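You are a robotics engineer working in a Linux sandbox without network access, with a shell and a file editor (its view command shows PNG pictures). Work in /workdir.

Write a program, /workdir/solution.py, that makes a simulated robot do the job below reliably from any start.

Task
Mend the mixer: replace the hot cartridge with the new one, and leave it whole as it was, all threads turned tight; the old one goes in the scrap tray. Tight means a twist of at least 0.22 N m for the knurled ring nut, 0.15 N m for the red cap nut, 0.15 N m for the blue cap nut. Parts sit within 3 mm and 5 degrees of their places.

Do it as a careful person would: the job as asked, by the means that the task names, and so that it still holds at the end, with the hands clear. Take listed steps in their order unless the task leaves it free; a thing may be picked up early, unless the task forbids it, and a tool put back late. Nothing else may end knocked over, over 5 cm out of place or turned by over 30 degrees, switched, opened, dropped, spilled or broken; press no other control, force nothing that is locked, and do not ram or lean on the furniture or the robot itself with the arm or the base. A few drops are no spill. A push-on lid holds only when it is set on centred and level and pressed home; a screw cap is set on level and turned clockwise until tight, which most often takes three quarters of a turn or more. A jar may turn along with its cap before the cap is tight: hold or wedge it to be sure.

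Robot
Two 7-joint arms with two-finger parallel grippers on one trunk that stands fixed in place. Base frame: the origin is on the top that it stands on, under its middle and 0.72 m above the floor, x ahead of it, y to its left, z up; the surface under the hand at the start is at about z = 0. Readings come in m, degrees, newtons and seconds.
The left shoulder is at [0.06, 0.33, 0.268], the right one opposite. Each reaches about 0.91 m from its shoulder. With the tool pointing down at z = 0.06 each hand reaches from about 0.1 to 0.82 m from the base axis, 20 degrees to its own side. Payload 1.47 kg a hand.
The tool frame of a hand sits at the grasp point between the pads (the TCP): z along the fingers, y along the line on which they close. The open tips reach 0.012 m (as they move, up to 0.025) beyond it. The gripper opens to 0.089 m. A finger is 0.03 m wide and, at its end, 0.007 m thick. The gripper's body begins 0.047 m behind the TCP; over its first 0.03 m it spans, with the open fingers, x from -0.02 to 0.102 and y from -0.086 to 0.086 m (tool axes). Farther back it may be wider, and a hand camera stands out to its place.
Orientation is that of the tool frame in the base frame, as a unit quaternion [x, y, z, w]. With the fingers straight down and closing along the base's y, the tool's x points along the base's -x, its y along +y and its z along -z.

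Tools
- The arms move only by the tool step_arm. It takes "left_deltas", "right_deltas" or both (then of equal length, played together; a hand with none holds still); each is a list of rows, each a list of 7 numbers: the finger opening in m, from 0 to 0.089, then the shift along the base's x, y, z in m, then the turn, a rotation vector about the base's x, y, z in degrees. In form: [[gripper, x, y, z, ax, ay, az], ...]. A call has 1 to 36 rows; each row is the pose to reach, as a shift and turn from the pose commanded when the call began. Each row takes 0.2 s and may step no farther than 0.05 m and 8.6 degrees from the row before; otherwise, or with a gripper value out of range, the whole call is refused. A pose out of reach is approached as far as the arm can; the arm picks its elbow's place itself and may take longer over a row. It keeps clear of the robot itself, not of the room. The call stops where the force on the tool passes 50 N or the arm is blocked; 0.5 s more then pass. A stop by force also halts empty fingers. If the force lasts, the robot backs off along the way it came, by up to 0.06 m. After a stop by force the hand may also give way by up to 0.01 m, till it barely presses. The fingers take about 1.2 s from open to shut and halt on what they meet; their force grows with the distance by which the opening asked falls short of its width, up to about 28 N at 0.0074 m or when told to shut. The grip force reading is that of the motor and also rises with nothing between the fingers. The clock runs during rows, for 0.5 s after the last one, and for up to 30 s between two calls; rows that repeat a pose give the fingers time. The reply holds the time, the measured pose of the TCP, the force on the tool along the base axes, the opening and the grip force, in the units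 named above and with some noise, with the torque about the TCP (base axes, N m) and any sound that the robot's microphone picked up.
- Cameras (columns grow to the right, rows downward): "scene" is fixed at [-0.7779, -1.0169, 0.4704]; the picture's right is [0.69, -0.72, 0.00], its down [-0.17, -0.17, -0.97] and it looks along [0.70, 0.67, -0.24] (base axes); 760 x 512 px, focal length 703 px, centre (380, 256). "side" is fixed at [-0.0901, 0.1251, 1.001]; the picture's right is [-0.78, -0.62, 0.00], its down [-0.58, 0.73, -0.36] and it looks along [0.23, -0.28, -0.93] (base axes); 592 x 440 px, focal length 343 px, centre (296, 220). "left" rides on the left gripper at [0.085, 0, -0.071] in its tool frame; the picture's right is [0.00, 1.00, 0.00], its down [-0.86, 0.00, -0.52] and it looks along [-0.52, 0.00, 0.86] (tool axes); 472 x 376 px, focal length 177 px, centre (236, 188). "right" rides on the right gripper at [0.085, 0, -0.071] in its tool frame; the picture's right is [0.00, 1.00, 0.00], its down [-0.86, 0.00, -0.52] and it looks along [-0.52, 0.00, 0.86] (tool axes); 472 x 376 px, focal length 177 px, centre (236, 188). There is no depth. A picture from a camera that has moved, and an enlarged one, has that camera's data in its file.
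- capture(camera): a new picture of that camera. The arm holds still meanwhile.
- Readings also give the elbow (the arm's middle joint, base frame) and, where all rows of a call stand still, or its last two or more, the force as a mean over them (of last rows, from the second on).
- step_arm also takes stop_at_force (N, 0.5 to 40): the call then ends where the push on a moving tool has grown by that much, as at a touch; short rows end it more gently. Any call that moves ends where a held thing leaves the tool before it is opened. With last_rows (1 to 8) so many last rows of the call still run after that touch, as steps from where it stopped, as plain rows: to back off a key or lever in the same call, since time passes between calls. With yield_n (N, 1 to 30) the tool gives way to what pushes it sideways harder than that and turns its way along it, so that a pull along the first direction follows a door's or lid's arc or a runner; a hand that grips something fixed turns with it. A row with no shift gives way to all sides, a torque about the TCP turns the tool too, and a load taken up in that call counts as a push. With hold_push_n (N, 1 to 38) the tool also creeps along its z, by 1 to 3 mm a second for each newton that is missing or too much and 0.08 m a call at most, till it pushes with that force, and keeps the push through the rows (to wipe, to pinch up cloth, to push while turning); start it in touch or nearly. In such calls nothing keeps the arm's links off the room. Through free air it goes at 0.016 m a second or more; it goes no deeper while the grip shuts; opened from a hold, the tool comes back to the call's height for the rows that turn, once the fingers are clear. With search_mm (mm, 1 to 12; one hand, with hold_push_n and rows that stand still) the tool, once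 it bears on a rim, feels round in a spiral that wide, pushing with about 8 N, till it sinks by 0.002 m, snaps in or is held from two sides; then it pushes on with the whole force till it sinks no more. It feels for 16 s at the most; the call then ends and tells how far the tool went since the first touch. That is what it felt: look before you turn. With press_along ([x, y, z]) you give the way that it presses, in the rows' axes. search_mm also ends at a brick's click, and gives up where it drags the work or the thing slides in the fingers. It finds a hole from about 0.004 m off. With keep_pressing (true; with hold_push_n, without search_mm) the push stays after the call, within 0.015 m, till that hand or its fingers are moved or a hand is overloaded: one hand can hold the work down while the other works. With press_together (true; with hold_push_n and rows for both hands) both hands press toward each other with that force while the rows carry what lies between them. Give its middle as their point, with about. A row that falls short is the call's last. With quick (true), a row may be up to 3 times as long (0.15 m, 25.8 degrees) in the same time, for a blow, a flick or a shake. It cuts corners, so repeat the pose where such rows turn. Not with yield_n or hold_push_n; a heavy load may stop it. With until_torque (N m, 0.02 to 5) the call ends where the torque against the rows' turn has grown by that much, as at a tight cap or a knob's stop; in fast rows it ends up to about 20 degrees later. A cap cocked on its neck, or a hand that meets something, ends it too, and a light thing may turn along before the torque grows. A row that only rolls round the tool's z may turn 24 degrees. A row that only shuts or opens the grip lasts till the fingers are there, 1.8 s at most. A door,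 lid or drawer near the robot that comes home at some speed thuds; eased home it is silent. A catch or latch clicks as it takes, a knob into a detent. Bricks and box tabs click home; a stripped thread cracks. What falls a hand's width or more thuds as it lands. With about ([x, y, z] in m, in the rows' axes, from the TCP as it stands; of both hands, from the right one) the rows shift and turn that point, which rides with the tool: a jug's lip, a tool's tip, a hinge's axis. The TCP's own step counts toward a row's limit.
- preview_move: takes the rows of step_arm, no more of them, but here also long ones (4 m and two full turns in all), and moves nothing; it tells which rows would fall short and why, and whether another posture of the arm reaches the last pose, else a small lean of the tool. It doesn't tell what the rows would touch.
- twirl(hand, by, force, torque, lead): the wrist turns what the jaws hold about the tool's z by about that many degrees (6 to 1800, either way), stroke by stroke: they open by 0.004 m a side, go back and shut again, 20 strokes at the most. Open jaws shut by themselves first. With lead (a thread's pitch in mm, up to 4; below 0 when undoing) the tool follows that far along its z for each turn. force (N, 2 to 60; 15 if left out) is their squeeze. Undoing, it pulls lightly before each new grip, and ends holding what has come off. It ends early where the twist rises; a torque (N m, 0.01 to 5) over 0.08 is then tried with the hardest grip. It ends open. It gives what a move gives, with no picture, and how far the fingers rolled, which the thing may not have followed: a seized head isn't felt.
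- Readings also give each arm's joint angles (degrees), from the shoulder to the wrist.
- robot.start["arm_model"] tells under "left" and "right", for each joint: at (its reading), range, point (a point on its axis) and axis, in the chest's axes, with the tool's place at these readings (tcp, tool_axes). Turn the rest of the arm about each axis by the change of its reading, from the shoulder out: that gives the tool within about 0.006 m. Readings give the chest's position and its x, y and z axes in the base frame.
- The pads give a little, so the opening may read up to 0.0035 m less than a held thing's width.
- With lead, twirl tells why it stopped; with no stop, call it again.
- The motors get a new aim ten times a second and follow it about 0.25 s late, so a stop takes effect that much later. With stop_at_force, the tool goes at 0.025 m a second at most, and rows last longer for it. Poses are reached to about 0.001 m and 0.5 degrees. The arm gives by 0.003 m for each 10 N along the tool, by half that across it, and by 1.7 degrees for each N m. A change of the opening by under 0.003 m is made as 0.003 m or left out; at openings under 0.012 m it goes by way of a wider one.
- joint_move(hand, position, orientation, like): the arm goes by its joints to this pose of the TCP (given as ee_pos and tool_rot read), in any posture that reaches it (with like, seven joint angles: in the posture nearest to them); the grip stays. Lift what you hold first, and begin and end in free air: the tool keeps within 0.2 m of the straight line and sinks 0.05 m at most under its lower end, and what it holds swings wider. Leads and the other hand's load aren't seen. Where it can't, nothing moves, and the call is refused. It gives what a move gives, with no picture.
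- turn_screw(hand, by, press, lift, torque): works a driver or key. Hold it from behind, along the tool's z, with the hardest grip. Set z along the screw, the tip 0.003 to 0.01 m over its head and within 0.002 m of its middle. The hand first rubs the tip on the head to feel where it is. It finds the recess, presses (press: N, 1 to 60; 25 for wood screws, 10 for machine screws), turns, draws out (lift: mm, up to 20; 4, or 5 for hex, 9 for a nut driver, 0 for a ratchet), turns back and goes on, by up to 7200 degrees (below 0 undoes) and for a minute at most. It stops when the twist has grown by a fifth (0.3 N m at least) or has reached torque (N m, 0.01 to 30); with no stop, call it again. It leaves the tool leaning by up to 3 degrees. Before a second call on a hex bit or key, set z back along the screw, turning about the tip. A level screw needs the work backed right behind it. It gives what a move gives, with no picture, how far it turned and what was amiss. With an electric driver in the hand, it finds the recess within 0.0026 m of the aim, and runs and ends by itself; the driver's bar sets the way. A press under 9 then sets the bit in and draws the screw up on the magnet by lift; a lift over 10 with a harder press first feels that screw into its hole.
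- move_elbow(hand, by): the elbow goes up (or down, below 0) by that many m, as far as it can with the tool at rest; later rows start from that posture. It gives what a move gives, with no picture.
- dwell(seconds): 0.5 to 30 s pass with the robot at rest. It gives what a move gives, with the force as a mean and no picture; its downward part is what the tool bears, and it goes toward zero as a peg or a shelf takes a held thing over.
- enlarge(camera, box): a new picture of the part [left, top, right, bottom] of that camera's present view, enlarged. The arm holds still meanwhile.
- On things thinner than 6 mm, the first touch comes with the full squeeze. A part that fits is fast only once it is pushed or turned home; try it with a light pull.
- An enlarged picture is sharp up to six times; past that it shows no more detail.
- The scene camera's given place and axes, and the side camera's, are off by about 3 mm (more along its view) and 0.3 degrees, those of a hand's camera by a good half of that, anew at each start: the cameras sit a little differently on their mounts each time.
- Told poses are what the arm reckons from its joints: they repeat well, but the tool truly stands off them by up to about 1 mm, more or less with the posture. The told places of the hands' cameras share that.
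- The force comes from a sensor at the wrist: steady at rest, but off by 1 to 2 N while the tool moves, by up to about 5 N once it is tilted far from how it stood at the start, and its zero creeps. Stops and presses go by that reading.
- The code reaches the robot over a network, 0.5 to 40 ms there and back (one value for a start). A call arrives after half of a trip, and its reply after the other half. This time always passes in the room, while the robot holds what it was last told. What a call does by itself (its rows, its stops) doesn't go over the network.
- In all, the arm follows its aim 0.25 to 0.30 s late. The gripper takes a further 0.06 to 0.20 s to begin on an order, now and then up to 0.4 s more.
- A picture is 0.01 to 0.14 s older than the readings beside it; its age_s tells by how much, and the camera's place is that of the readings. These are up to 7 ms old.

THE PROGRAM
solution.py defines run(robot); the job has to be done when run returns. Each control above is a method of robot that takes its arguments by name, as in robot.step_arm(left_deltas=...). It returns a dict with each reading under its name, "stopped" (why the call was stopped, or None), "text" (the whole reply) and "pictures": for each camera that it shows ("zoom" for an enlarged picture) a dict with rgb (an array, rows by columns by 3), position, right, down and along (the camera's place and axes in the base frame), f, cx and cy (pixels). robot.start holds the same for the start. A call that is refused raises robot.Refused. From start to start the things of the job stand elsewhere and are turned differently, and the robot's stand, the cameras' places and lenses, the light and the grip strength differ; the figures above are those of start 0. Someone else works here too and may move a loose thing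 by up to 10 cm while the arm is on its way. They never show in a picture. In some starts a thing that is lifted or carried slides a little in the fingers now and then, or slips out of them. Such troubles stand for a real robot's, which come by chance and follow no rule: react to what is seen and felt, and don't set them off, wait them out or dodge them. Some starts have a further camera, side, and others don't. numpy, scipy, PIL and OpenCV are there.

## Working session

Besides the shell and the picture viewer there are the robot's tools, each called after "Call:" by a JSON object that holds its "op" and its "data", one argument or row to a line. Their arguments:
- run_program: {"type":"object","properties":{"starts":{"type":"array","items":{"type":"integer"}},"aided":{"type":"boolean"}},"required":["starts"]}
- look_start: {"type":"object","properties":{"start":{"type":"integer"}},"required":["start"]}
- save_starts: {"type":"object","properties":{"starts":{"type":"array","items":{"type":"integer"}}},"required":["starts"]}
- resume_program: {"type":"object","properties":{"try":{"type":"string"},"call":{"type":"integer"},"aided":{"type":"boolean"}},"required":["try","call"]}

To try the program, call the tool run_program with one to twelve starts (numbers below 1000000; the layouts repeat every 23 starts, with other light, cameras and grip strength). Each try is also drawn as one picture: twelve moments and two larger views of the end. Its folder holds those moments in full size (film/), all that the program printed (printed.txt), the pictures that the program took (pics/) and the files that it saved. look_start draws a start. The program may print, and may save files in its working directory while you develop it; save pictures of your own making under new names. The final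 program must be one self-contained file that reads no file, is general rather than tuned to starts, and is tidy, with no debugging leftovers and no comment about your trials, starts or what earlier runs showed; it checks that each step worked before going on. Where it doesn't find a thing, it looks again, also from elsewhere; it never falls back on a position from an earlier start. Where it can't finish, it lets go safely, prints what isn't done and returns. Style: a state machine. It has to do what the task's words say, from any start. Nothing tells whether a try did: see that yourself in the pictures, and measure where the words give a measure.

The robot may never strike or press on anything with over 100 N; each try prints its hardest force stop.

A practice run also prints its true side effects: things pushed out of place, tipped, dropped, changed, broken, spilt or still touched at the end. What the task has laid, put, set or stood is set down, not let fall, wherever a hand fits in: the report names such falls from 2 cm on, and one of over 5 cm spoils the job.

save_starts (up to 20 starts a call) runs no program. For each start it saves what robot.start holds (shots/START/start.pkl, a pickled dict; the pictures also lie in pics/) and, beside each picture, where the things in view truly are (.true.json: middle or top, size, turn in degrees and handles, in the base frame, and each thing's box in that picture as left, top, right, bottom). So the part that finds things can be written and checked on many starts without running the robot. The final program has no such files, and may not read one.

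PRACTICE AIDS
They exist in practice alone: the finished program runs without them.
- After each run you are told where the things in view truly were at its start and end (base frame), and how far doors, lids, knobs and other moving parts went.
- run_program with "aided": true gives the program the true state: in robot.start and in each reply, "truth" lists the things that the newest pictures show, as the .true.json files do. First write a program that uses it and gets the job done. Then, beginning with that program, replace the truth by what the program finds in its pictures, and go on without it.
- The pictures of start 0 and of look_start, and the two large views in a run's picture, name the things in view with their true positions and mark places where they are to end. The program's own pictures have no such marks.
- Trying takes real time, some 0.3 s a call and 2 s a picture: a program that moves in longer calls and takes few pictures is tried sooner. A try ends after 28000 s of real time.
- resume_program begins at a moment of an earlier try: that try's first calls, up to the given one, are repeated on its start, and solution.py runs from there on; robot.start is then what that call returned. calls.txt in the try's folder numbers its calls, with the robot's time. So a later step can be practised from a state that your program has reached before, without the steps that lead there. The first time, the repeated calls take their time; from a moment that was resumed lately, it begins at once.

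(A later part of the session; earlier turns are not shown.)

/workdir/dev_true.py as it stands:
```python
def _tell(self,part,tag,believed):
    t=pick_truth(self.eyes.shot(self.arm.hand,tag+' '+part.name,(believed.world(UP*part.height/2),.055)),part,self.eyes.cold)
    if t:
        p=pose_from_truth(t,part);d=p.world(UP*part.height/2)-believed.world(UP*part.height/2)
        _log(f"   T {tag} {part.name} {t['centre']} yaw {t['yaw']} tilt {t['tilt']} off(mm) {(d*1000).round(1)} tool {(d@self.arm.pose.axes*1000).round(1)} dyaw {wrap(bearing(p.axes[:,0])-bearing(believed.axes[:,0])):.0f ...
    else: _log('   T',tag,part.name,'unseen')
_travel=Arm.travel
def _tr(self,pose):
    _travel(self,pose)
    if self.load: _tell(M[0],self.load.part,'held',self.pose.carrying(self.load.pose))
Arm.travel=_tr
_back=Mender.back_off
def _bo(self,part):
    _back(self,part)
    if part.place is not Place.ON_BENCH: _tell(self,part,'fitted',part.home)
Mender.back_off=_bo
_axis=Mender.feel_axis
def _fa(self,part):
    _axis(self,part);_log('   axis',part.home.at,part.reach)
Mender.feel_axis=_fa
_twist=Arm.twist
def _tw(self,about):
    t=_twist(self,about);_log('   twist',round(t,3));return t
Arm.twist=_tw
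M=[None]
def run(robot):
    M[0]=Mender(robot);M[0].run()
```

View /tmp/z.png

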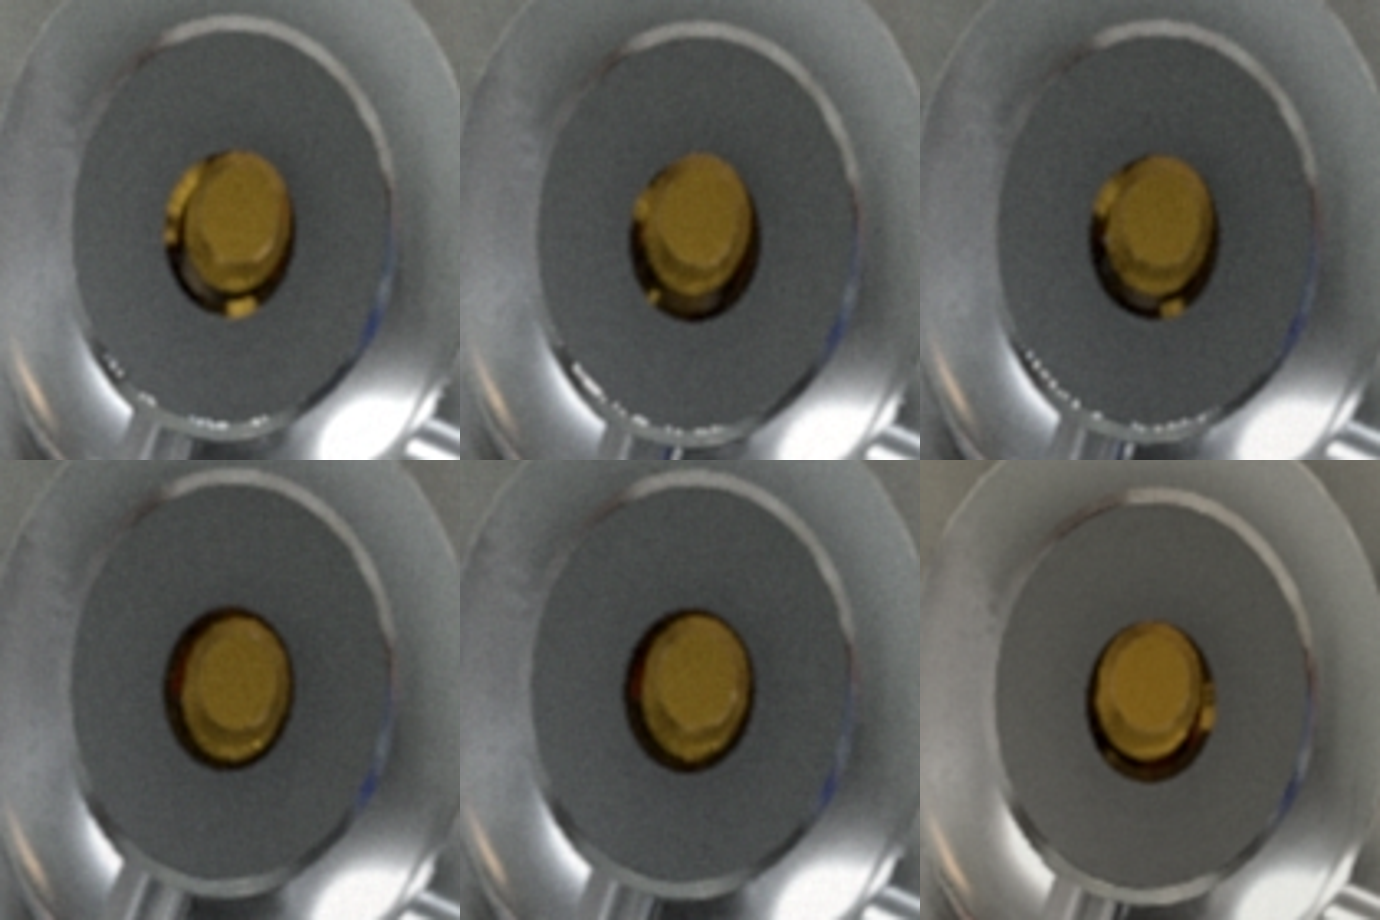

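```bash
cd /workdir && ls && cat mk.sh && wc -l src/*.py solution.py && cmp solution.py backup/final_053.py && echo same
```

```text
a.log
al.py
b.log
backup
ck.py
ck2.py
ck3.py
data.py
dev.py
dev2.py
dev_al.py
dev_drag.py
dev_drop.py
dev_eyes.py
dev_flip.py
dev_held.py
dev_true.py
dev_weak.py
dg.sh
ds.py
e1.py
e2.py
e3.py
ed.py
exp_base.py
eyes_true.py
fs.py
geo.py
hd.py
kin.py
last.sh
lib.py
lv1.py
lv2.py
lv3.py
lv4.py
lv5.py
mc.py
mc2.py
mc3.py
mk.sh
mont.py
off.py
ov.py
pics
pr.sh
runs
sh1.py
sh2.py
sh3.py
sh4.py
shots
sim.log
sim.py
simall.sh
sm.sh
solution.py
src
start0
summ.py
t1.py
t10.py
t11.py
t12.py
t13.py
t14.py
t15.py
t16.py
t17.py
t18.py
t19.py
t2.py
t20.py
t21.py
t3.py
t4.py
t5.py
t6.py
t7.py
t8.py
t9.py
top.log
topview.py
tv1.py
tv2.py
tv3.py
tv4.py
tv5.py
tv6.py
tv7.py
tv8.py
v
vb.py
vr.py
#!/bin/bash
# mk.sh true|eyes|final [extra files]
cd /workdir; m=$1; shift
case $m in
 true) cat src/[a-d]_*.py eyes_true.py src/g_mender.py dev2.py dev_true.py "$@";;
 eyes) cat src/[a-g]_*.py dev2.py dev_eyes.py "$@";;
 final) cat src/[a-g]_*.py;;
esac > solution.py
   135 src/a_geometry.py
   157 src/b_model.py
   356 src/c_arm.py
   279 src/d_parts.py
   295 src/e_vision.py
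   219 src/f_eyes.py
   838 src/g_mender.py
  2279 solution.py
  4558 total
same
```

```bash
cd /workdir && cat src/g_mender.py | head -520
```

```text
# ---------------------------------------------------------------------------- the state machine

SAFE_HEIGHT = .40
UNSEEN = [Block([(UP * .3, UP), (vec(.15, 0, 0), vec(-1, 0, 0))]),
          *(Block([(edge, -edge)]) for edge in (vec(.61, 0, 0), vec(0, .56, 0), vec(0, -.65, 0)))]
BEHIND, ASIDE = vec(-160, 25, 0, 70, 0, 85), vec(-20, -30, 0, 110, 0, 100)     # joints 1 to 6 of an idle arm
HOVER = .05
DRAG_WAY = (HOVER, 0), (HOVER, 1), (.01, 1), (0, .5), (0, 1), (0, 0)     # how far back, and what share of the shift
SAG_ROOM = .014         # kept free under a cartridge, which hangs by its thin stem
ELBOW_ROOM = .04        # kept free round a part that is set aside
THREAD_TURN, MOST_TURN = 1260, 2880     # degrees that take a nut off its thread, as a rule and at the most
MOST_SETBACKS, MOST_STEPS = 16, 160     # in one job, and in all


class State(enum.Enum):
    SURVEY = enum.auto()
    NEXT_JOB = enum.auto()
    GAUGE = enum.auto()
    UNSCREW = enum.auto()
    LIFT_OFF = enum.auto()
    SET_DOWN = enum.auto()
    SCRAP = enum.auto()
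    PICK_UP = enum.auto()
    MAKE_ROOM = enum.auto()
    DRAG = enum.auto()
    FIT = enum.auto()
    SEAT = enum.auto()
    TIGHTEN = enum.auto()
    ALIGN = enum.auto()
    SEARCH = enum.auto()
    RECOVER = enum.auto()
    WITHDRAW = enum.auto()
    DONE = enum.auto()


class Goal(enum.Enum):
    READY = "stand ready"
    GAUGED = "feel for"
    ASIDE = "take off"
    SCRAPPED = "scrap"
    MOVED = "clear away"
    FITTED = "fit"
    ALIGNED = "straighten"


def ready_pose(arm):
    """High over the bench, with a view of the half on the arm's side."""
    return Pose(vec(.25, -.25 * SIDE[arm.hand], SAFE_HEIGHT), attitude(0))


class Mender:
    """Works through a list of jobs. Each state is the method of that name and tells the next state."""

    def __init__(self, robot):
        self.rig = Rig(robot)
        self.eyes = Eyes(self.rig)
        self.parts = cap, lever, shroud, ring_nut, old, new = make_parts()
        self.jobs = [(Goal.READY, new), (Goal.GAUGED, cap),
                     *((Goal.ASIDE, part) for part in (cap, lever, shroud, ring_nut)), (Goal.SCRAPPED, old),
                     *((Goal.FITTED, part) for part in (new, ring_nut, shroud, lever)),
                     (Goal.ALIGNED, lever), (Goal.FITTED, cap), (Goal.ALIGNED, lever)]
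        self.worker = self.arm = self.rig.arms["right"]    # the arm for the valves, and the one now at work
        self.mixer = self.tray = self.work_zone = None
        self.setbacks = self.steps = 0
        self.bad_spots = []     # where, in this job, a part has been picked up or could not be put

    def run(self):
        state = State.SURVEY
        while state is not State.DONE:
            try:
                state = getattr(self, state.name.lower())()
            except Setback as setback:
                print(f"{state.name}: {setback}")
                self.setbacks += 1
                state = State.DONE if state is State.WITHDRAW else State.RECOVER
        for goal, part in self.jobs:
            print(f"Not done: {goal.value} the {part.name}, which is {part.place.value}.")
        if not self.jobs:
            print("The mixer is mended.")

    @property
    def goal(self):
        return self.jobs[0][0]

    @property
    def part(self):
        return self.jobs[0][1]

    def note(self, part, place, pose=None):
        """Keeps track of where a part is, and of the room that it takes up there."""
        part.place, part.pose = place, pose or part.pose
        self.rig.solids[part.name] = [] if place in (Place.IN_HAND, Place.LOST) else part.solids(part.pose)

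    def note_left_on_valve(self, part):
        """A cartridge may have stuck on its way, and a nut that was to come off may still hang on its thread."""
        if part.push_fit:
            self.note(part, Place.PROUD, part.home.raised(PUSH_FIT))
        else:
            self.note(part, Place.SCREWED if part.tight and self.goal is Goal.ASIDE else Place.ON_VALVE, part.loose)

    def place_mixer(self, mixer):
        self.mixer = mixer
        self.rig.solids.update(mixer=mixer_solids(mixer), neck=[neck_solid(mixer)], walls=bench_limits(mixer))
        for part in self.parts:
            part.home = mixer.carrying(standing(UP * part.seat, 180 if part.rod else 0))
        for part in self.parts[:-1]:
            self.note(part, part.place, part.home)

    def job_done(self):
        self.jobs.pop(0)
        self.setbacks, self.bad_spots = 0, []
        for arm in self.rig.arms.values():
            arm.shunned.clear()
        return State.NEXT_JOB

    # States

    def survey(self):
        for arm in self.rig.arms.values():
            arm.go(Pose(vec(arm.aim.at[:2], SAFE_HEIGHT), arm.aim.axes))
        self.rig.solids["unseen"] = UNSEEN
        for arm in self.rig.arms.values():
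            arm.travel(ready_pose(arm).moved(vec(.03, .05 * SIDE[arm.hand], 0) * self.setbacks))
            arm.stowed = False
        mixer, self.tray, leaflet, rack = self.eyes.survey()
        if not (mixer and self.tray and leaflet):
            raise Setback("the mixer, the tray and the leaflet are not all to be seen")
        self.rig.solids.update(unseen=[], tray=tray_solids(self.tray), leaflet=leaflet_solids(leaflet),
                               rack=rack_solids(rack) if rack else [])
        self.place_mixer(mixer)
        cap, new, middle = self.parts[0], self.parts[-1], mixer.world(vec(0, -VALVE_SPACING / 2, 0))
        near, self.worker = sorted(self.rig.arms.values(), key=lambda arm: length(shoulder(arm.hand) - middle))
        pose = best_of(self.eyes.spot(new, arm, arm.aim.at, .4) for arm in (near, self.worker)).sure
        self.note(new, Place.ON_BENCH if pose else Place.LOST, pose or standing(vec(.25, middle[1], 0)))
        self.engage(self.worker)
        self.go_and_view(mixer.world(UP * CAP_TOP), .2)
        mixer = self.eyes.mixer(self.worker, mixer, cap)
        if not mixer:
            raise self.unseen("hot valve")
        self.place_mixer(mixer)
        self.plan_work()
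        return State.NEXT_JOB

    def next_job(self):
        self.steps += 1
        if not self.jobs or self.steps > MOST_STEPS or self.setbacks > MOST_SETBACKS:
            return State.WITHDRAW
        goal, part = self.jobs[0]
        if part.place is Place.LOST:
            return State.SEARCH
        if part.place is Place.ON_BENCH:
            settled = goal is Goal.ASIDE or goal is Goal.READY and self.stands_ready(part)
            return self.job_done() if settled else State.PICK_UP
        if part.place is Place.IN_HAND:
            return State.SCRAP if goal is Goal.SCRAPPED else State.SET_DOWN
        if part.place is Place.IN_TRAY:
            return self.job_done()
        if part.place is Place.PROUD:
            return State.SEAT
        if goal is Goal.GAUGED:
            return State.GAUGE
        if goal is Goal.ALIGNED:
            return State.ALIGN
        if goal is Goal.FITTED and part.tight and part.place is Place.ON_VALVE:
            return State.TIGHTEN
        return State.UNSCREW if part.place is Place.SCREWED else State.LIFT_OFF

    def gauge(self):
        """Finds the valve by touch, which is finer than by sight, and corrects the camera by that."""
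        cap, arm = self.part, self.worker
        self.come_to_valve(cap)
        self.feel_axis(cap)
        arm.let_go(cap.ease)
        self.back_off(cap)
        error = (cap.home.at - self.mixer.at) * (1, 1, 0)
        self.eyes.correct(arm, error)
        self.place_mixer(self.mixer.moved(error))
        self.plan_work()
        return self.job_done()

    def unscrew(self):
        part, reach = self.part, self.part.reach
        self.come_to_valve(part)
        if not part.undone:
            self.feel_axis(part)
        if part.undone > MOST_TURN:
            raise Setback(f"the {part.name} does not come off its thread")
        for _ in range(int(np.ceil(max(150, THREAD_TURN - part.undone) / (reach.high - reach.low)))):
            self.regrip(part, reach.low)
            self.turn(part, reach.high)
            part.undone += reach.high - reach.low
        return State.LIFT_OFF

    def lift_off(self):
        part, arm = self.part, self.worker
        self.come_to_valve(part)
        self.regrip(part, part.reach.middle, part.loose)
        start, rise = arm.aim, part.lifted.at - part.loose.at
        if part.place is Place.SCREWED and arm.glide(start.raised(.006), .002, stop_at_force=6):
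            arm.let_go(part.ease)
            return State.UNSCREW
        arm.load = Load(part, start.inverse().carrying(part.loose), part.width, part.gape)
        part.proud = 0.0
        self.note(part, Place.IN_HAND)
        free = start.at[2] + PUSH_FIT
        if not arm.work(UP * .005, lambda gain, push: gain > .002 and push < 3 or arm.pose.at[2] > free):
            arm.let_go(part.ease)
            self.note_left_on_valve(part)
            raise Setback(f"the {part.name} sits fast")
        arm.go(start.moved(rise), .008)
        return State.NEXT_JOB

    def set_down(self):
        part = self.part
        self.park()
        self.look_at(part)
        return self.job_done() if self.goal is Goal.MOVED else State.NEXT_JOB

    def scrap(self):
        part, arm = self.part, self.arm
        self.go_and_view(self.tray.at, .3)
        tray = self.eyes.tray(arm, self.tray)
        if not tray:
            raise self.unseen("tray")
        self.tray, self.rig.solids["tray"] = tray, tray_solids(tray)
        side = arm.load.pose.inverse().axes[:, 0] * (1, 1, 0)
        beds = [laid(part, self.tray.world(UP * TRAY_FLOOR) - heading(yaw) * shift, side, yaw, lean)
                for lean in (75, 68, 60, 52, 45, 0) for yaw in range(0, 360, 15) for shift in (0, .007, .014)]
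        beds = [bed for bed in beds if np.all(np.abs(self.tray.local(bed.at))[:2] < TRAY_SIZE[:2] / 2 - .02)]
        best = arm.easiest([self.way_down(arm, bed) for bed in beds], arm.load.width + .009,
                           costs=np.array([bed.axes[2, 2] / 40 for bed in beds]))
        if best is None:
            return State.SET_DOWN
        self.put(beds[best])
        self.note(part, Place.IN_TRAY, beds[best])
        arm.go(arm.aim.raised(HOVER + TRAY_SIZE[2]))
        self.go_and_view(tray.at, .22)
        if not self.eyes.in_tray(part, arm, tray):
            self.note(part, Place.LOST)
            raise self.unseen(part.name)
        return State.NEXT_JOB

    def pick_up(self):
        part = self.part
        arm = self.picker(part)
        if not arm:
            return State.MAKE_ROOM
        self.engage(arm)
        self.look_at(part)
        pick = self.plan_pick(part, arm, part.pose)
        if not pick:
            return State.NEXT_JOB
        pose = part.pose.carrying(pick.grip)
        hover = pose.moved(pick.back)
        arm.set_grip(pick.gape)
        with arm.attempt(pose):
            arm.travel(hover)
            if not self.eyes.still_there(part, arm):
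                self.eyes.doubts.append((part, part.middle))
                raise Setback(f"the {part.name} is not where it was seen")
            if arm.feel_toward(pose, force=5) > .003:
                arm.glide(hover, .01)
                raise Setback(f"the fingers met something on their way to the {part.name}")
            arm.set_grip(0)
            if not arm.holds(pick.width):
                arm.set_grip(pick.gape)
                arm.glide(hover, .01)
                self.eyes.doubts.append((part, part.middle))
                raise Setback(f"the fingers did not close on the {part.name}")
        arm.load = Load(part, pick.grip.inverse(), pick.width, pick.gape)
        self.eyes.doubts.clear()
        self.bad_spots.append((part.middle, .035))
        self.note(part, Place.IN_HAND)
        arm.go(hover, .01)
        return State.FIT if self.goal is Goal.FITTED and pick.use is Use.FIT else State.NEXT_JOB

    def make_room(self):
        """Has a neighbour that keeps the hands from a part cleared away."""
        part = self.part
        for other in self.neighbours(part):
            with self.rig.without(other.name):
                helps = self.picker(part)
            if helps and self.picker(other):
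                self.jobs.insert(0, (Goal.MOVED, other))
                return State.NEXT_JOB
        return State.DRAG

    def drag(self):
        """Draws a part out of a corner with the tips of the shut fingers."""
        part = self.part
        plan = self.plan_drag(part)
        if not plan:
            for arm in self.rig.arms.values():
                arm.shunned.clear()
            self.eyes.doubts.append((part, part.middle))
            self.note(part, Place.LOST)
            raise Setback(f"neither hand gets at the {part.name}")
        arm, touch, shift = plan
        inward = touch.axes[:, 2]
        self.engage(arm)
        arm.set_grip(0)
        with arm.attempt(touch):
            arm.travel(touch.moved(inward * -HOVER))
            self.note(part, Place.LOST, part.pose.moved(shift))
            if arm.feel_toward(touch.moved(inward * .0025)) < .01:
                arm.glide(arm.aim.moved(shift - UP * .001), .004, stop_at_force=10)
            arm.go(arm.aim.moved(inward * -HOVER), .01)
        arm.set_grip(part.gape)
        self.setbacks += 1
        return State.NEXT_JOB

    def fit(self):
        part, arm = self.part, self.worker
        grip = part.grip(part.reach.middle, part.reach.tilt)
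        arm.load = Load(part, grip.inverse(), part.width, part.gape)
        seated = part.loose.carrying(grip)
        arm.travel(part.lifted.carrying(grip).raised(SAG_ROOM * part.push_fit))
        sag = self.eyes.sag(arm) if part.push_fit else 0
        if sag > SAG_ROOM / 2:
            arm.load = replace(arm.load, pose=seated.inverse().carrying(part.loose.raised(-sag)))
            raise Setback(f"the {part.name} has slid in the fingers")
        for _ in range(4):
            if arm.feel_toward(seated.raised(-.003)) < .003 + part.leeway:
                break
            arm.play([(arm.aim, 0)] * 2, hold_push_n=8, search_mm=4, press_along=(-UP).tolist())
            seated = Pose(vec(arm.pose.at[:2], seated.at[2]), seated.axes)
        else:
            arm.go(Pose(vec(arm.aim.at[:2], part.lifted.carrying(grip).at[2]), arm.aim.axes), .008)
            raise Setback(f"the {part.name} does not go onto its seat")
        if not part.tight:
            self.press_down(seated, 6)
        arm.let_go(part.ease)
        self.note(part, Place.PROUD if part.push_fit else Place.ON_VALVE, part.home)
        if part.tight:
            return State.TIGHTEN
        self.back_off(part)
        return State.SEAT if part.push_fit else self.job_done()

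    def seat(self):
        """Pushes on the stem of a cartridge with the shut fingers, and feels that it is down at its height."""
        part, arm = self.part, self.worker
        self.engage(arm)
        home = part.home.carrying(grip_pose(UP * part.height, part.reach.middle, part.reach.tilt, 0))
        hover = home.raised(PUSH_FIT + TRAVEL_ROOM)
        arm.travel(hover)
        arm.set_grip(0)
        there = arm.feel_toward(home.raised(-.007)) > .003
        seated = there and self.press_down(home, 12)
        part.proud = 0.0 if seated or not there else arm.pose.at[2] - home.at[2]
        self.note(part, Place.ON_VALVE if there else Place.LOST, part.loose)
        arm.go(hover)
        arm.set_grip(part.ease)
        if not seated:
            raise Setback(f"the {part.name} is not home in the valve")
        return self.job_done() if self.goal is Goal.FITTED else State.LIFT_OFF

    def tighten(self):
        part = self.part
        self.come_to_valve(part)
        part.undone = min(part.undone, THREAD_TURN)
        tight = self.screw_home(part)
        self.worker.let_go(part.ease)
        self.note(part, Place.SCREWED)
        self.back_off(part)
        if not tight or part.undone > .6 * THREAD_TURN:
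            part.undone = THREAD_TURN
            raise Setback(f"the {part.name} has not run home on its thread")
        part.undone = 0.0
        return self.job_done()

    def align(self):
        lever, cap = self.part, self.parts[0]
        for attempt in range(5):
            self.go_and_view(lever.home.world(vec(lever.rod / 3, 0, ROD_HEIGHT)), .2)
            yaw = self.eyes.rod_yaw(lever, self.worker)
            if yaw is None:
                raise self.unseen("rod of the lever")
            askew = wrap(yaw - bearing(lever.home.axes[:, 0]))
            if abs(askew) < (3.5 if cap.place is Place.SCREWED else 2):
                if attempt and cap.place is Place.SCREWED:
                    self.note(cap, Place.ON_VALVE)
                    self.jobs.append((Goal.FITTED, cap))
                return self.job_done()
            self.come_to_valve(lever)
            self.regrip(lever, lever.reach.middle)
            self.turn(lever, lever.reach.middle - np.clip(askew, -15, 15))
            self.worker.let_go(lever.ease)
            self.back_off(lever)
        raise Setback("the lever does not stay straight")

    def search(self):
        """Looks for a lost part: near where it was last, and then all over the bench."""
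        part = self.part
        last = vec(part.pose.at[:2], 0)
        near = [last + heading(yaw) * shift for shift in (0, .15) for yaw in range(0, 360 if shift else 1, 90)]
        far = [self.mixer.world(vec(x, y - VALVE_SPACING / 2, 0))
               for x in (0, .22, .44) for y in np.linspace(-.54, .54, 5)]
        far.sort(key=lambda point: length(point - last))
        best = best_of([])
        for points, arm in product((near, far), (self.arm, self.arm.other)):
            if best.score < LIKELY:
                self.engage(arm)
                for point in points:
                    if best.score < CERTAIN:
                        best = best_of([best, self.look_for(part, point, .16)])
        if best.sure:
            self.note(part, self.place_of(best.pose), best.pose)
            for other in self.neighbours(part):
                self.note(other, other.place, self.look_for(other, other.middle, .08).sure)
            return State.NEXT_JOB
        if not self.eyes.doubts:
            self.setbacks = MOST_SETBACKS
        self.eyes.doubts.clear()
        raise Setback(f"the {part.name} is nowhere to be seen")

    def recover(self):
        arm = self.arm
        if self.work_zone is None:
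            return State.SURVEY if self.setbacks <= 2 else State.DONE
        if arm.load and not arm.holds(arm.load.width):
            part, last = arm.load.part, arm.pose.carrying(arm.load.pose)
            arm.let_go(arm.load.gape)
            self.note(part, Place.LOST, last)
            if length((last.at - part.home.at)[:2]) < .006:
                self.note_left_on_valve(part)
        elif not arm.load and not arm.grip:
            arm.set_grip(self.part.gape)
        if self.setbacks <= MOST_SETBACKS:
            self.rise(arm)
        return State.NEXT_JOB

    def withdraw(self):
        arm = self.arm
        if arm.load:
            self.park()
        self.rise(arm)
        arm.travel(ready_pose(arm))
        return State.DONE

    # Choosing arms, grips and places

    def engage(self, arm):
        """Sets an arm to work, with the other one out of its way."""
        self.arm, idle = arm, arm.other
        if not idle.stowed:
            idle.travel(ready_pose(idle))
            idle.take_posture(vec(ASIDE if idle is self.worker else BEHIND, np.clip(idle.posture[6], -120, 120)))
            idle.stowed = True
        if arm.stowed:
            arm.stowed = False
            arm.travel(ready_pose(arm))

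    def finisher(self):
        """The arm that takes the part to where the job wants it."""
        if self.goal is not Goal.SCRAPPED:
            return self.worker
        return min(self.rig.arms.values(), key=lambda arm: length(shoulder(arm.hand) - self.tray.at))

    def picker(self, part):
        """The arm that takes a part from the bench, or None."""
        finisher = self.finisher()
        return next((arm for uses in ([Use.FIT, Use.STAND], [Use.SHIFT], [Use.FREE])
                     for arm in (finisher, finisher.other)
                     if self.plan_pick(part, arm, part.pose, uses) and self.view(arm, part.middle, .2)), None)

    def neighbours(self, part):
        """The other parts that lie on the bench near a part, the nearest first."""
        others = {length(other.pose.at - part.pose.at): other for other in self.parts
                  if other is not part and other.place is Place.ON_BENCH}
        return [others[distance] for distance in sorted(others) if distance < .15]

    def place_of(self, pose):
        inside = np.all(np.abs(self.tray.local(pose.at))[:2] < TRAY_SIZE[:2] / 2)
        return Place.IN_TRAY if inside and self.goal is Goal.SCRAPPED else Place.ON_BENCH

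    def plan_reach(self, part):
        """The widest swing that the hand has round a part on a valve, at the least tilt that will do."""
        yaws = np.arange(0, 360, 5.0)
        wanted = 100 if part.tight else 30 if part.rod else 15
        self.rig.solids["rod"] = part.solids(part.home)[1:] if part.rod else []
        reaches = []
        for tilt in (0, 6, 12, 18, 21, 24):
            ways = [[pose.carrying(part.grip(yaw, tilt)) for pose in (part.home, part.lifted)] for yaw in yaws]
            slack = np.min([self.worker.slack_along(ways, opening, ignore=[part.name for part in self.parts])[0]
                            for opening in (part.width, part.ease)], axis=0)
            blocked = np.flatnonzero(np.tile(slack < .0015, 2))
            widest = np.argmax(np.diff(blocked))
            low, high = 5.0 * (blocked[widest] + 1), 5.0 * (blocked[widest + 1] - 1)
            surplus = max(0, high - low - wanted) / 2
            if high >= low:
                reaches.append(Reach(tilt, low + surplus, high - surplus))
        del self.rig.solids["rod"]
        best = max(reaches, key=lambda reach: reach.high - reach.low - reach.tilt * .6, default=None)
        if best is None or part.tight and best.high - best.low < 20:
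            raise Setback(f"the hand has no room at the {part.name}")
        return best

    def grips(self, part, pose, use):
        """The grips on a part that are good for a use, each with the part's width there and its cost."""
        yaws, up = np.arange(0, 360, 10.0), pose.axes[2]
        if part.rod and abs(up[1]) > .9:
            return [(grip, part.height, 0) for grip in part.face_grips(up) if use is Use.FREE]
        if use is Use.FREE:
            own = part.solids(standing(np.zeros(3)))
            return [(grip, width, cost) for grip, width, cost in part.odd_grips(up)
                    if gap(placed(finger_balls(width + .003), *stacked([grip])), own) > 0]
        if up[2] > .999 and use is Use.FIT:
            yaws = [part.reach.middle] if part.rod else yaws
            return [(part.grip(yaw, part.reach.tilt), part.width, 0) for yaw in yaws]
        if up[2] > .7:
            return [(part.grip(yaw, tilt), part.width, tilt / 10000) for yaw in yaws for tilt in (0, 20, 40)
                    if use is Use.STAND]
        if use is Use.FIT or use is Use.STAND and up[2] < -.7:
            return []
        if up[2] < -.7:
            return [(part.turning_grip(up, heading(yaw), .5, roll), part.width, 0) for yaw in yaws for roll in (0, 180)]
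        next_up = turn(unit(np.cross(UP, up)) * part.steady) @ UP
        shares = (.5, .4, .3, .2, 0, -.2, -.25, -.3, -.35, -.45)
        shares = shares[2:] if use is Use.SHIFT else shares[:4 if part.steady else 2]
        holds = [part] if use is Use.STAND else [part, replace(part, hold=.004, width=2 * part.radius)]
```

```bash
cd /workdir && sed -n 520,840p src/g_mender.py
```

```text
        holds = [part] if use is Use.STAND else [part, replace(part, hold=.004, width=2 * part.radius)]
        return [(hold.turning_grip(up, next_up, share, roll), hold.width, rank / 500)
                for hold in holds for rank, share in enumerate(shares) for roll in (0, 180)]

    def plan_pick(self, part, arm, pose, uses=tuple(Use)):
        """How an arm takes a part from the bench, with a grip for the best use that there is room for."""
        for use in uses:
            grips = self.grips(part, pose, use) if use is not Use.FIT or arm is self.worker else []
            for width in sorted({width for _, width, _ in grips}):
                gape = width + .008 if use is Use.FREE else part.gape
                picks = [(Pick(grip, back, width, gape, use), cost) for grip, held, cost in grips
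                         if held == width for back in (UP * HOVER, pose.carrying(grip).axes[:, 2] * -HOVER)]
                picks = list(compress(picks, self.comes_free(part, pose, [pick.back for pick, _ in picks])))
                ways = [[pose.carrying(pick.grip).moved(pick.back * share) for share in (1, .5, 0)]
                        for pick, _ in picks]
                best = arm.easiest(ways, gape, costs=np.array([cost for _, cost in picks])) if picks else None
                if best is not None:
                    return picks[best][0]
        return None

    def comes_free(self, part, pose, shifts):
        """Along which of the shifts a part gets away from what stands by it."""
        balls = part.balls(pose)
        steps = np.pad(shifts, ((0, 0), (0, 1)))[:, None, None] * np.linspace(.1, 1, 10)[:, None, None]
        ways = (balls + steps).reshape(len(shifts), -1, 4)
        return np.all([gap(ways, [solid]) > min(gap(balls, [solid]), 0) - .003
                       for solid in self.rig.things(part.name)], axis=0)

    def touches(self, part, count=5000):
        """Places and axes of the tool, drawn at random, at which the shut fingers have come down on or by a part."""
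        dice, balls, own = self.rig.dice, part.balls(part.pose), part.solids(part.pose)
        things = [solid for solid in self.rig.things(part.name) if gap(balls, [solid]) < HOVER]
        axes = np.array([turn(heading(side) * tilt) @ attitude(yaw)
                         for side, tilt, yaw in dice.uniform(0, (360, 50, 360), (count, 3))])
        at = dice.choice(balls[:, :3], count) + dice.normal(0, part.radius, (count, 3)) - axes[:, :, 2] * .08
        for _ in range(14):
            fingers = placed(finger_balls(0), at, axes)
            at += axes[:, :, 2] * np.minimum(gap(fingers, own), gap(fingers, things) - LEAST_TIP_ROOM)[:, None]
        near = np.abs(gap(fingers, own)) < .004
        return at[near], axes[near]

    def gains(self, part, shifts):
        """How much room is won round a part by each of the shifts."""
        probes, things = part.balls(part.pose)[:, :3] + UP * .04, self.rig.things("table", part.name) + TRUNK
        rooms = np.array([np.min([solid.distance(probes + shift) for solid in things], axis=0).mean()
                          for shift in (0, *shifts)])
        free = self.comes_free(part, part.pose, shifts) & self.eyes.on_bench(part.middle + 3 * shifts)
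        return np.maximum(rooms[1:] - rooms[0], 0) * free

    def plan_drag(self, part):
        """The arm, the pose in which it touches a part, and the shift that wins the most room; or None.

        Fingers behind a part are surer to take it along than fingers on top of it.
        """
        shifts = np.array([heading(yaw) * far for far in (.012, .025, .045) for yaw in range(0, 360, 15)])
        at, axes = self.touches(part)
        fingers, own = placed(finger_balls(0), at, axes), part.solids(part.pose)
        apart = gap(fingers, own)
        behind, above = ((apart - np.array([gap(fingers + vec(way, 0) * .002, own) for way in ways])) / .002
                         for ways in (unit(shifts), [-UP]))
        merits = self.gains(part, shifts)[:, None] * (behind + .35 * above * (apart < .0005) - .1)
        for arm in (self.finisher(), self.finisher().other):
            with self.rig.without(part.name):
                scores = merits * (arm.hand_slack(at, axes, 0) >= 0)
                pairs = zip(*np.unravel_index(np.argsort(-scores, axis=None)[:3000], scores.shape))
                drags = [(Pose(at[j], axes[j]), shifts[i], scores[i, j]) for i, j in pairs if scores[i, j] > .0003]
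                ways = [[touch.moved(shift * share - touch.axes[:, 2] * back) for back, share in DRAG_WAY]
                        for touch, shift, _ in drags]
                best = arm.easiest(ways, 0, costs=-3 * np.array([score for *_, score in drags])) if ways else None
            if best is not None:
                return arm, *drags[best][:2]
        return None

    def plan_work(self):
        """Plans the reach to each part on the valve, and the room that the working hand sweeps there."""
        for part in self.parts:
            part.reach = self.plan_reach(part)
        poses = [pose.carrying(part.grip(yaw, part.reach.tilt)) for part in self.parts
                 for pose in (part.home, part.lifted) for yaw in np.linspace(part.reach.low, part.reach.high, 5)]
        frames = link_frames(self.worker.hand, solve_postures(self.worker.hand, poses)[0])
        hand = np.vstack([finger_balls(.05)[::4], palm_balls(.05)])
        balls = np.concatenate([placed(hand, *frames[-1]), arm_balls(self.worker.hand, frames, (4, 5))], axis=1)
        self.work_zone = Balls(balls.reshape(-1, 4))

    def out_of_the_way(self, part, pose):
        return gap(part.balls(pose), [self.work_zone]) > TRAVEL_ROOM + .01

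    def stands_ready(self, part):
        """Whether a part stands out of the way of the work, and where the working hand can take it."""
        return self.out_of_the_way(part, part.pose) and self.plan_pick(part, self.worker, part.pose, [Use.FIT])

    def way_down(self, arm, pose):
        """The poses of the tool that lower the held part to a pose."""
        tool = pose.carrying(arm.load.pose.inverse())
        return [tool.raised(HOVER), tool.raised(HOVER / 2), tool]

    def plan_spot(self, part):
        """A free place on the bench for the held part, from which it can be taken on: how to put it
        there, on its foot if the grip allows, and how it will then rest."""
        arm, finisher = self.arm, self.finisher()
        spots = self.eyes.bare_spots()
        balls = np.column_stack([spots + UP * .01, np.full(len(spots), ELBOW_ROOM + part.radius)])[:, None, :]
        room = gap(balls, self.rig.things("table"))
        costs = length(spots - self.mixer.at) + length(spots - vec(arm.aim.at[:2], 0))
        costs -= 4 * np.minimum(room, ELBOW_ROOM)
        costs += sum(length((spots - point)[:, :2]) < reach for point, reach in self.bad_spots)
        spots = spots[room > 0][np.argsort(costs[room > 0])]
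        grip, gape = arm.load.pose.inverse(), arm.load.gape
        side = grip.axes @ (vec(0, 0, -1) if abs(grip.axes[2, 2]) < .99 else vec(1, 0, 0))
        for lean in (0, part.steady, 90, 180):
            use = Use.FIT if finisher is self.worker and lean < 45 else Use.STAND if lean <= 90 else Use.SHIFT
            tool = laid(part, np.zeros(3), side, 0, lean).carrying(grip)
            if tool.axes[2, 2] > -.25 or placed(finger_balls(gape), *stacked([tool]))[0, :, 2].min() < .0045:
                continue
            for spot, yaws in product(spots[::2], np.split(np.arange(0, 360, 15), 4 if lean == 90 else 1)):
                poses = [laid(part, spot, side, yaw, lean) for yaw in yaws]
                poses = [pose for pose in poses if self.out_of_the_way(part, pose)]
                ways = [self.way_down(arm, pose) for pose in poses]
                best = arm.easiest(ways, gape, roomy=True) if ways else None
                if best is None:
                    continue
                rest = poses[best] if lean > 45 else standing(spot, bearing(poses[best].axes[:, 0]))
                if self.plan_pick(part, finisher, rest, [use]):
                    return poses[best], rest
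        raise Setback(f"there is no free place for the {part.name}")

    # Looking

    def view(self, arm, point, distance, sides=tuple(product(range(0, 360, 20), (0, 25, 50)))):
        """A pose with the hand's camera on one of the sides (yaw, slant) of a point, or None.

        It is as nearly straight over the point as there is room for.
        """
        for far in (distance, distance + .1):
            poses = [view_pose(point, yaw, slant, far) for yaw, slant in sides]
            best = arm.easiest([[pose] for pose in poses], arm.opening, roomy=True,
                               costs=np.array([slant / 2000 for _, slant in sides]))
            if best is not None:
                return poses[best]
        return None

    def go_and_view(self, point, distance):
        pose = self.view(self.arm, point, distance)
        if not pose:
            raise Setback("the camera does not get there")
        with self.arm.attempt(pose):
            self.arm.travel(pose)

    def look_for(self, part, point, reach):
        """The best sighting of a part within reach of a point, if the camera gets there."""
        try:
            self.go_and_view(point, .3)
        except Setback:
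            return best_of([])
        return self.eyes.spot(part, self.arm, point, reach)

    def unseen(self, name):
        """The setback of not seeing a thing. The next look will be from elsewhere."""
        self.arm.shunned.append(self.arm.aim)
        return Setback(f"the {name} is not to be seen")

    def look_at(self, part):
        """Makes sure just how a part stands."""
        self.go_and_view(part.middle, .2)
        pose = self.eyes.locate(part, self.arm, part.middle).sure
        self.note(part, self.place_of(pose) if pose else Place.LOST, pose)
        if not pose:
            self.eyes.doubts.append((part, part.middle))
            raise self.unseen(part.name)
        if part.cupped and abs(pose.axes[2, 2]) < .7:
            self.look_at_end(part)

    def look_at_end(self, part):
        """Makes sure which way round a lying part is, if the camera gets a clear view of an end."""
        sides = [(bearing(part.pose.axes[:, 2]) + end + off, 50) for end in (0, 180) for off in (0, -15, 15, -30, 30)]
        screens = self.rig.things(part.name)
        sides = [(yaw, slant) for yaw, slant in sides
                 if in_sight(part.middle[None], view_pose(part.middle, yaw, slant, .2).world(CAMERA_MOUNT), screens)]
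        pose = sides and self.view(self.arm, part.middle, .2, sides)
        if pose:
            with self.arm.attempt(pose):
                self.arm.travel(pose)
            self.note(part, part.place, self.eyes.end_on(part, self.arm))

    # Handling

    def put(self, pose):
        """Lowers the held part to a pose until the bench bears it, and lets go."""
        arm, part = self.arm, self.arm.load.part
        hover, _, down = self.way_down(arm, pose)
        with arm.attempt(down):
            arm.travel(hover)
            if arm.feel_toward(down.raised(-.008)) > .008 + .02:
                raise Setback(f"something is in the way of the {part.name}")
        by_its_faces = arm.load.width == part.height
        arm.let_go(arm.load.gape)
        if by_its_faces:
            arm.glide(arm.aim.moved(arm.aim.axes[:, 2] * -.02), .004)

    def park(self):
        part = self.arm.load.part
        pose, rest = self.plan_spot(part)
        self.bad_spots.append((pose.at, .07))
        self.put(pose)
        self.bad_spots.pop()
        self.note(part, Place.ON_BENCH, rest)
        self.back_off(part)

    def back_off(self, part):
        """Takes the open fingers straight up, clear of a part."""
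        top = self.over_valve(part) if part.place is not Place.ON_BENCH else self.arm.aim.at[2] + HOVER
        if self.arm.glide(Pose(vec(self.arm.aim.at[:2], top), self.arm.aim.axes)):
            raise Setback(f"the hand met something over the {part.name}")

    def over_valve(self, part):
        return part.lifted.carrying(part.grip(0, part.reach.tilt)).at[2]

    def rise(self, arm):
        """Takes a hand that is low among things straight up, as far as there is room for it."""
        for _ in range(8):
            here, above = ([[arm.aim.raised(height)]] for height in (0, .015))
            if arm.slack_along(here, arm.opening, room=TRAVEL_ROOM)[0][0] >= 0:
                return
            if arm.slack_along(above, arm.opening, ignore=[part.name for part in self.parts])[0][0] < -.004:
                return
            arm.glide(above[0][0], .008)

    def come_to_valve(self, part):
        """Brings the open fingers down round a part on a valve, unless they are there."""
        self.engage(self.worker)
        arm, grip = self.worker, part.grip(part.reach.middle, part.reach.tilt)
        if length(part.home.local(arm.aim.world(UP * tip_reach(part.width))) - UP * part.hold) < .016:
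            return
        arm.set_grip(part.ease + .004)
        arm.travel(part.lifted.carrying(grip))
        if arm.feel_toward(part.loose.carrying(grip), force=5) > .003:
            raise Setback(f"the fingers met something on their way to the {part.name}")

    def arc(self, part, yaw, pose):
        """The tool's poses on the way round a part on a valve, from where the hand is to a yaw."""
        now = bearing(part.home.axes.T @ self.worker.aim.axes[:, 1]) + 90
        now = part.reach.middle + wrap(now - part.reach.middle)
        count = max(1, int(np.ceil(abs(yaw - now) / (ROW_TURN - .4))))
        return [pose.carrying(part.grip(y, part.reach.tilt)) for y in np.linspace(now, yaw, count + 1)[1:]]

    def go_round(self, part, yaw, pose, then=()):
        """Opens the fingers and takes them round a part on a valve, and then to further openings."""
        arm, opening = self.worker, max(self.worker.grip, part.ease)
        arc = self.arc(part, yaw, pose)
        steps = [(pose, opening) for pose in [arm.aim] + arc + arc[-1:]] + [(arc[-1], last) for last in then]
        if arm.play(steps, about=part.home.at + UP * part.hold):
            raise Setback(f"the hand met something at the {part.name}")

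    def regrip(self, part, yaw, pose=None):
        """Takes hold of a part on a valve anew, from the side of yaw."""
        self.go_round(part, yaw, pose or part.home, then=[0])
        if not self.worker.holds(part.width):
            if part.place is Place.ON_VALVE and self.worker.opening < part.width:
                self.note(part, Place.LOST)
            raise Setback(f"the fingers did not close on the {part.name}")

    def turn(self, part, yaw, **options):
        """Turns the part that the fingers hold on a valve. Tells why it stopped, or None."""
        arc = self.arc(part, yaw, part.home)
        return self.worker.play([(pose, 0) for pose in arc + arc[-1:]], about=part.home.at + UP * part.hold,
                                **options)

    def feel_axis(self, part):
        """Finds the valve's axis: from whatever side the fingers grip a nut, it lies midway between them."""
        arm = self.worker
        for _ in range(4):
            normals, offsets = [], []
            for yaw in (part.reach.high, part.reach.low):
                self.go_round(part, yaw, part.home, then=[0])
                if abs(arm.opening - part.width) > .007:
                    raise Setback(f"the fingers did not close on the {part.name}")
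                normals.append(arm.pose.axes[:2, 1])
                offsets.append((arm.pose.world(UP * tip_reach(part.width)) - part.home.at) @ arm.pose.axes[:, 1])
            shift = vec(np.linalg.solve(normals, offsets), 0)
            for other in self.parts:
                if other.seat <= part.seat:
                    other.home = other.home.moved(shift)
            if length(shift) < .0007:
                return

    def press_down(self, pose, force):
        """Pushes what is on the valve down. Tells whether the hand has come to a pose, and bears there with a force."""
        arm, level = self.worker, pose.at[2] + .002
        return arm.work(UP * -.004, lambda gain, push: gain < .0008 and push > force and arm.pose.at[2] < level)

    def screw_home(self, part):
        """Turns a nut clockwise until it bears well over the twist it needs. Tells whether it does."""
        reach, last = part.reach, 0.0
        while part.undone > -540:
            self.regrip(part, reach.high)
            part.undone -= reach.high - reach.low
            if self.turn(part, reach.low, until_torque=part.tight):
                twist = self.wrench(part, part.tight * 1.5 + .03)
                if twist >= part.tight * 1.5 + .03 or min(twist, last) >= part.tight * 1.15:
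                    return True
                last = twist
        return False

    def wrench(self, part, enough):
        """Takes a new grip on a nut and turns it little by little. Tells the greatest twist it bore."""
        arm, most = self.worker, 0.0
        self.go_round(part, part.reach.high, part.home)
        rest = arm.twist(part.home.at)
        self.regrip(part, part.reach.high)
        for yaw in np.arange(part.reach.high - 3, part.reach.low, -3):
            self.turn(part, yaw)
            most = max(most, arm.twist(part.home.at) - rest)
            if most >= enough:
                break
        return most


def run(robot):
    Mender(robot).run()
```

```bash
cd /workdir && cat dev_al.py; cat ed.py; cat sm.sh; sed -n 1,40p src/a_geometry.py; ls runs | tail -30
```

```text
def run(robot):
    m=M[0]=Mender(robot);arm=m.worker;e=m.eyes;lever=m.parts[1];arm.other.stowed=True
    def tell(tag):
        r=robot.capture(camera='right')
        t=[t for t in r['truth'] if t['name']=='tap lever' and t['centre'][1]>.2]
        _say(tag,'hand yaw %.1f'%(bearing(arm.pose.axes[:,1])+90),'aim %.1f'%(bearing(arm.aim.axes[:,1])+90),'Mz',arm.read('moment')[2],'o',arm.opening,[(x['centre'],x['yaw'],x['tilt']) for x in t])
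    tilt=round(np.degrees(np.arccos(-arm.pose.axes[2,2]))/3)*3;yaw=bearing(arm.pose.axes[:,1])+90
    at=arm.pose.carrying(lever.grip(yaw,tilt).inverse()).at
    m.place_mixer(standing(vec(at[:2],0)));m.plan_work();_say(at,tilt,yaw,lever.reach);arm.grip=lever.ease+.004
    tell('open')
    for a in (6,):
        m.regrip(lever,lever.reach.middle);tell('gripped')
        m.turn(lever,lever.reach.middle+a);tell('turned')
        robot.dwell(seconds=1);tell('dwelt')
        arm.let_go(lever.ease);tell('let go')
        m.back_off(lever);tell('backed off')
    mv=Arm.move
    def move(a,c,**k):
        r=mv(a,c,**k);tell(c+' '+str(a.pose.at)+str(a.force));return r
    m.go_and_view(lever.home.world(vec(lever.rod / 3, 0, ROD_HEIGHT)), .2);tell('view')
    Arm.move=move
    m.come_to_valve(lever)
    robot.capture(camera='scene')
def sub(f,a,b,n=1):
    s=open(f).read();assert s.count(a)>=1,(f,a[:60]);open(f,'w').write(s.replace(a,b) if n==0 else s.replace(a,b,n))
def between(f,a,b,new):
    s=open(f).read();i=s.index(a);j=s.index(b,i);open(f,'w').write(s[:i]+new+s[j:])
G='src/a_geometry.py';B='src/b_model.py';A='src/c_arm.py';P='src/d_parts.py';V='src/e_vision.py';M='src/g_mender.py'
#!/bin/bash
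# sm.sh run: the story of a run in brief
grep -E '^!!|   E spot|^@ (make_room|withdraw)' runs/$1/log.txt | sed -E 's/ score / s/; s/\[ +/[/g; s/ +/ /g; s/ t=.*//' | cut -c1-${2:-170} | uniq | head -${3:-40}
"""Mend the mixer: swap the hot cartridge and put every part back as it was.

The program is a state machine (class Mender, at the end). Under it lie, in this order: geometry,
a model of the robot's body, the arms' moves, a model of the mixer and its parts, and vision.
Lengths are in m, angles in degrees, forces in N; places are in the robot's base frame.
"""
import enum
from contextlib import contextmanager
from dataclasses import dataclass, replace
from functools import lru_cache, partial
from itertools import compress, product

import cv2
import numpy as np
from scipy.spatial.transform import Rotation

# ---------------------------------------------------------------------------------- geometry

UP = np.array([0.0, 0.0, 1.0])


def vec(*parts):
    return np.hstack(parts).astype(float)


def length(v):
    return np.linalg.norm(v, axis=-1)


def unit(v):
    return v / length(v)[..., None]


def heading(yaw):
    """The level unit vector at this angle from the base's x."""
    return vec(np.cos(np.radians(yaw)), np.sin(np.radians(yaw)), 0)


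def bearing(v):
    return np.degrees(np.arctan2(v[..., 1], v[..., 0]))
049_start181
050_start182
051_start184
052_start181
052_start186
052_start187
052_start188
053_start194
053_start195
053_start196
053_start197
053_start198
053_start199
053_start200
053_start201
053_start202
053_start203
053_start204
053_start205
054_start194
054_start195
055_start195
056_start195
057_start195
058_start195
059_start195
060_start195
061_start195
062_start195
063_start195
```

```bash
cd /workdir && cat runs/053_start195/printed.txt | tail -20; for r in 060 061 062 063; do echo == $r; ls runs/${r}_start195; cut -c1-220 runs/${r}_start195/log.txt 2>/dev/null | head -30; cut -c1-220 runs/${r}_start195/printed.txt | head -30; done
```

```text
ALIGN: the lever does not stay straight
ALIGN: the lever does not stay straight
The mixer is mended.
== 060
calls.txt
film
film.png
printed.txt
solution.py
time: 898.6
left_ee_pos: [-0.4988, 0.5353, 0.312]
left_tool_rot: [-0.021, 1.0, 0.001, 0.002]
left_ft_force: [-0.5, 0.3, 1.0]
left_moment: [0.0, -0.06, 0.0]
left_opening: 0.0889
left_finger_force: 0.0
left_joint angles: [-156.3, 25.2, -5.2, 69.7, 2.4, 85.3, 21.2]
left_elbow: [-0.0989, 0.3949, 0.5109]
right_ee_pos: [0.074, 0.2192, 0.158]
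right_tool_rot: [0.933, -0.295, -0.198, -0.062]
right_ft_force: [-0.2, 0.4, 0.4]
right_moment: [-0.07, -0.06, 0.02]
right_opening: 0.041
right_finger_force: 0.0
right_joint angles: [78.1, 13.1, 4.4, 116.9, 30.5, 42.7, 96.0]
right_elbow: [0.0799, -0.2139, 0.5409]
chest position: [-0.0001, -0.0001, 0.2679]
chest axes: [[1.0, 0.0, 0.0], [0.0, 1.0, 0.0], [0.0, 0.0, 1.0]]
== 061
calls.txt
film
film.png
printed.txt
solution.py
[[-0.0339, 0.1962, 0.2177], [0.985, 0.174, 0.001, 0.001], 0.0371, [-0.2, 0.2, 0.5]] None
== 062
calls.txt
film
film.png
printed.txt
solution.py
[[-0.0333, 0.1957, 0.2183], [0.985, 0.175, 0.002, 0.001], 0.0371, [-0.5, 0.6, 0.6]] None
== 063
calls.txt
film
film.png
printed.txt
solution.py
[[0.0733, 0.2187, 0.1114], [0.932, -0.295, -0.199, -0.06], 0.0266, [-0.4, 0.6, 0.5]] None
```

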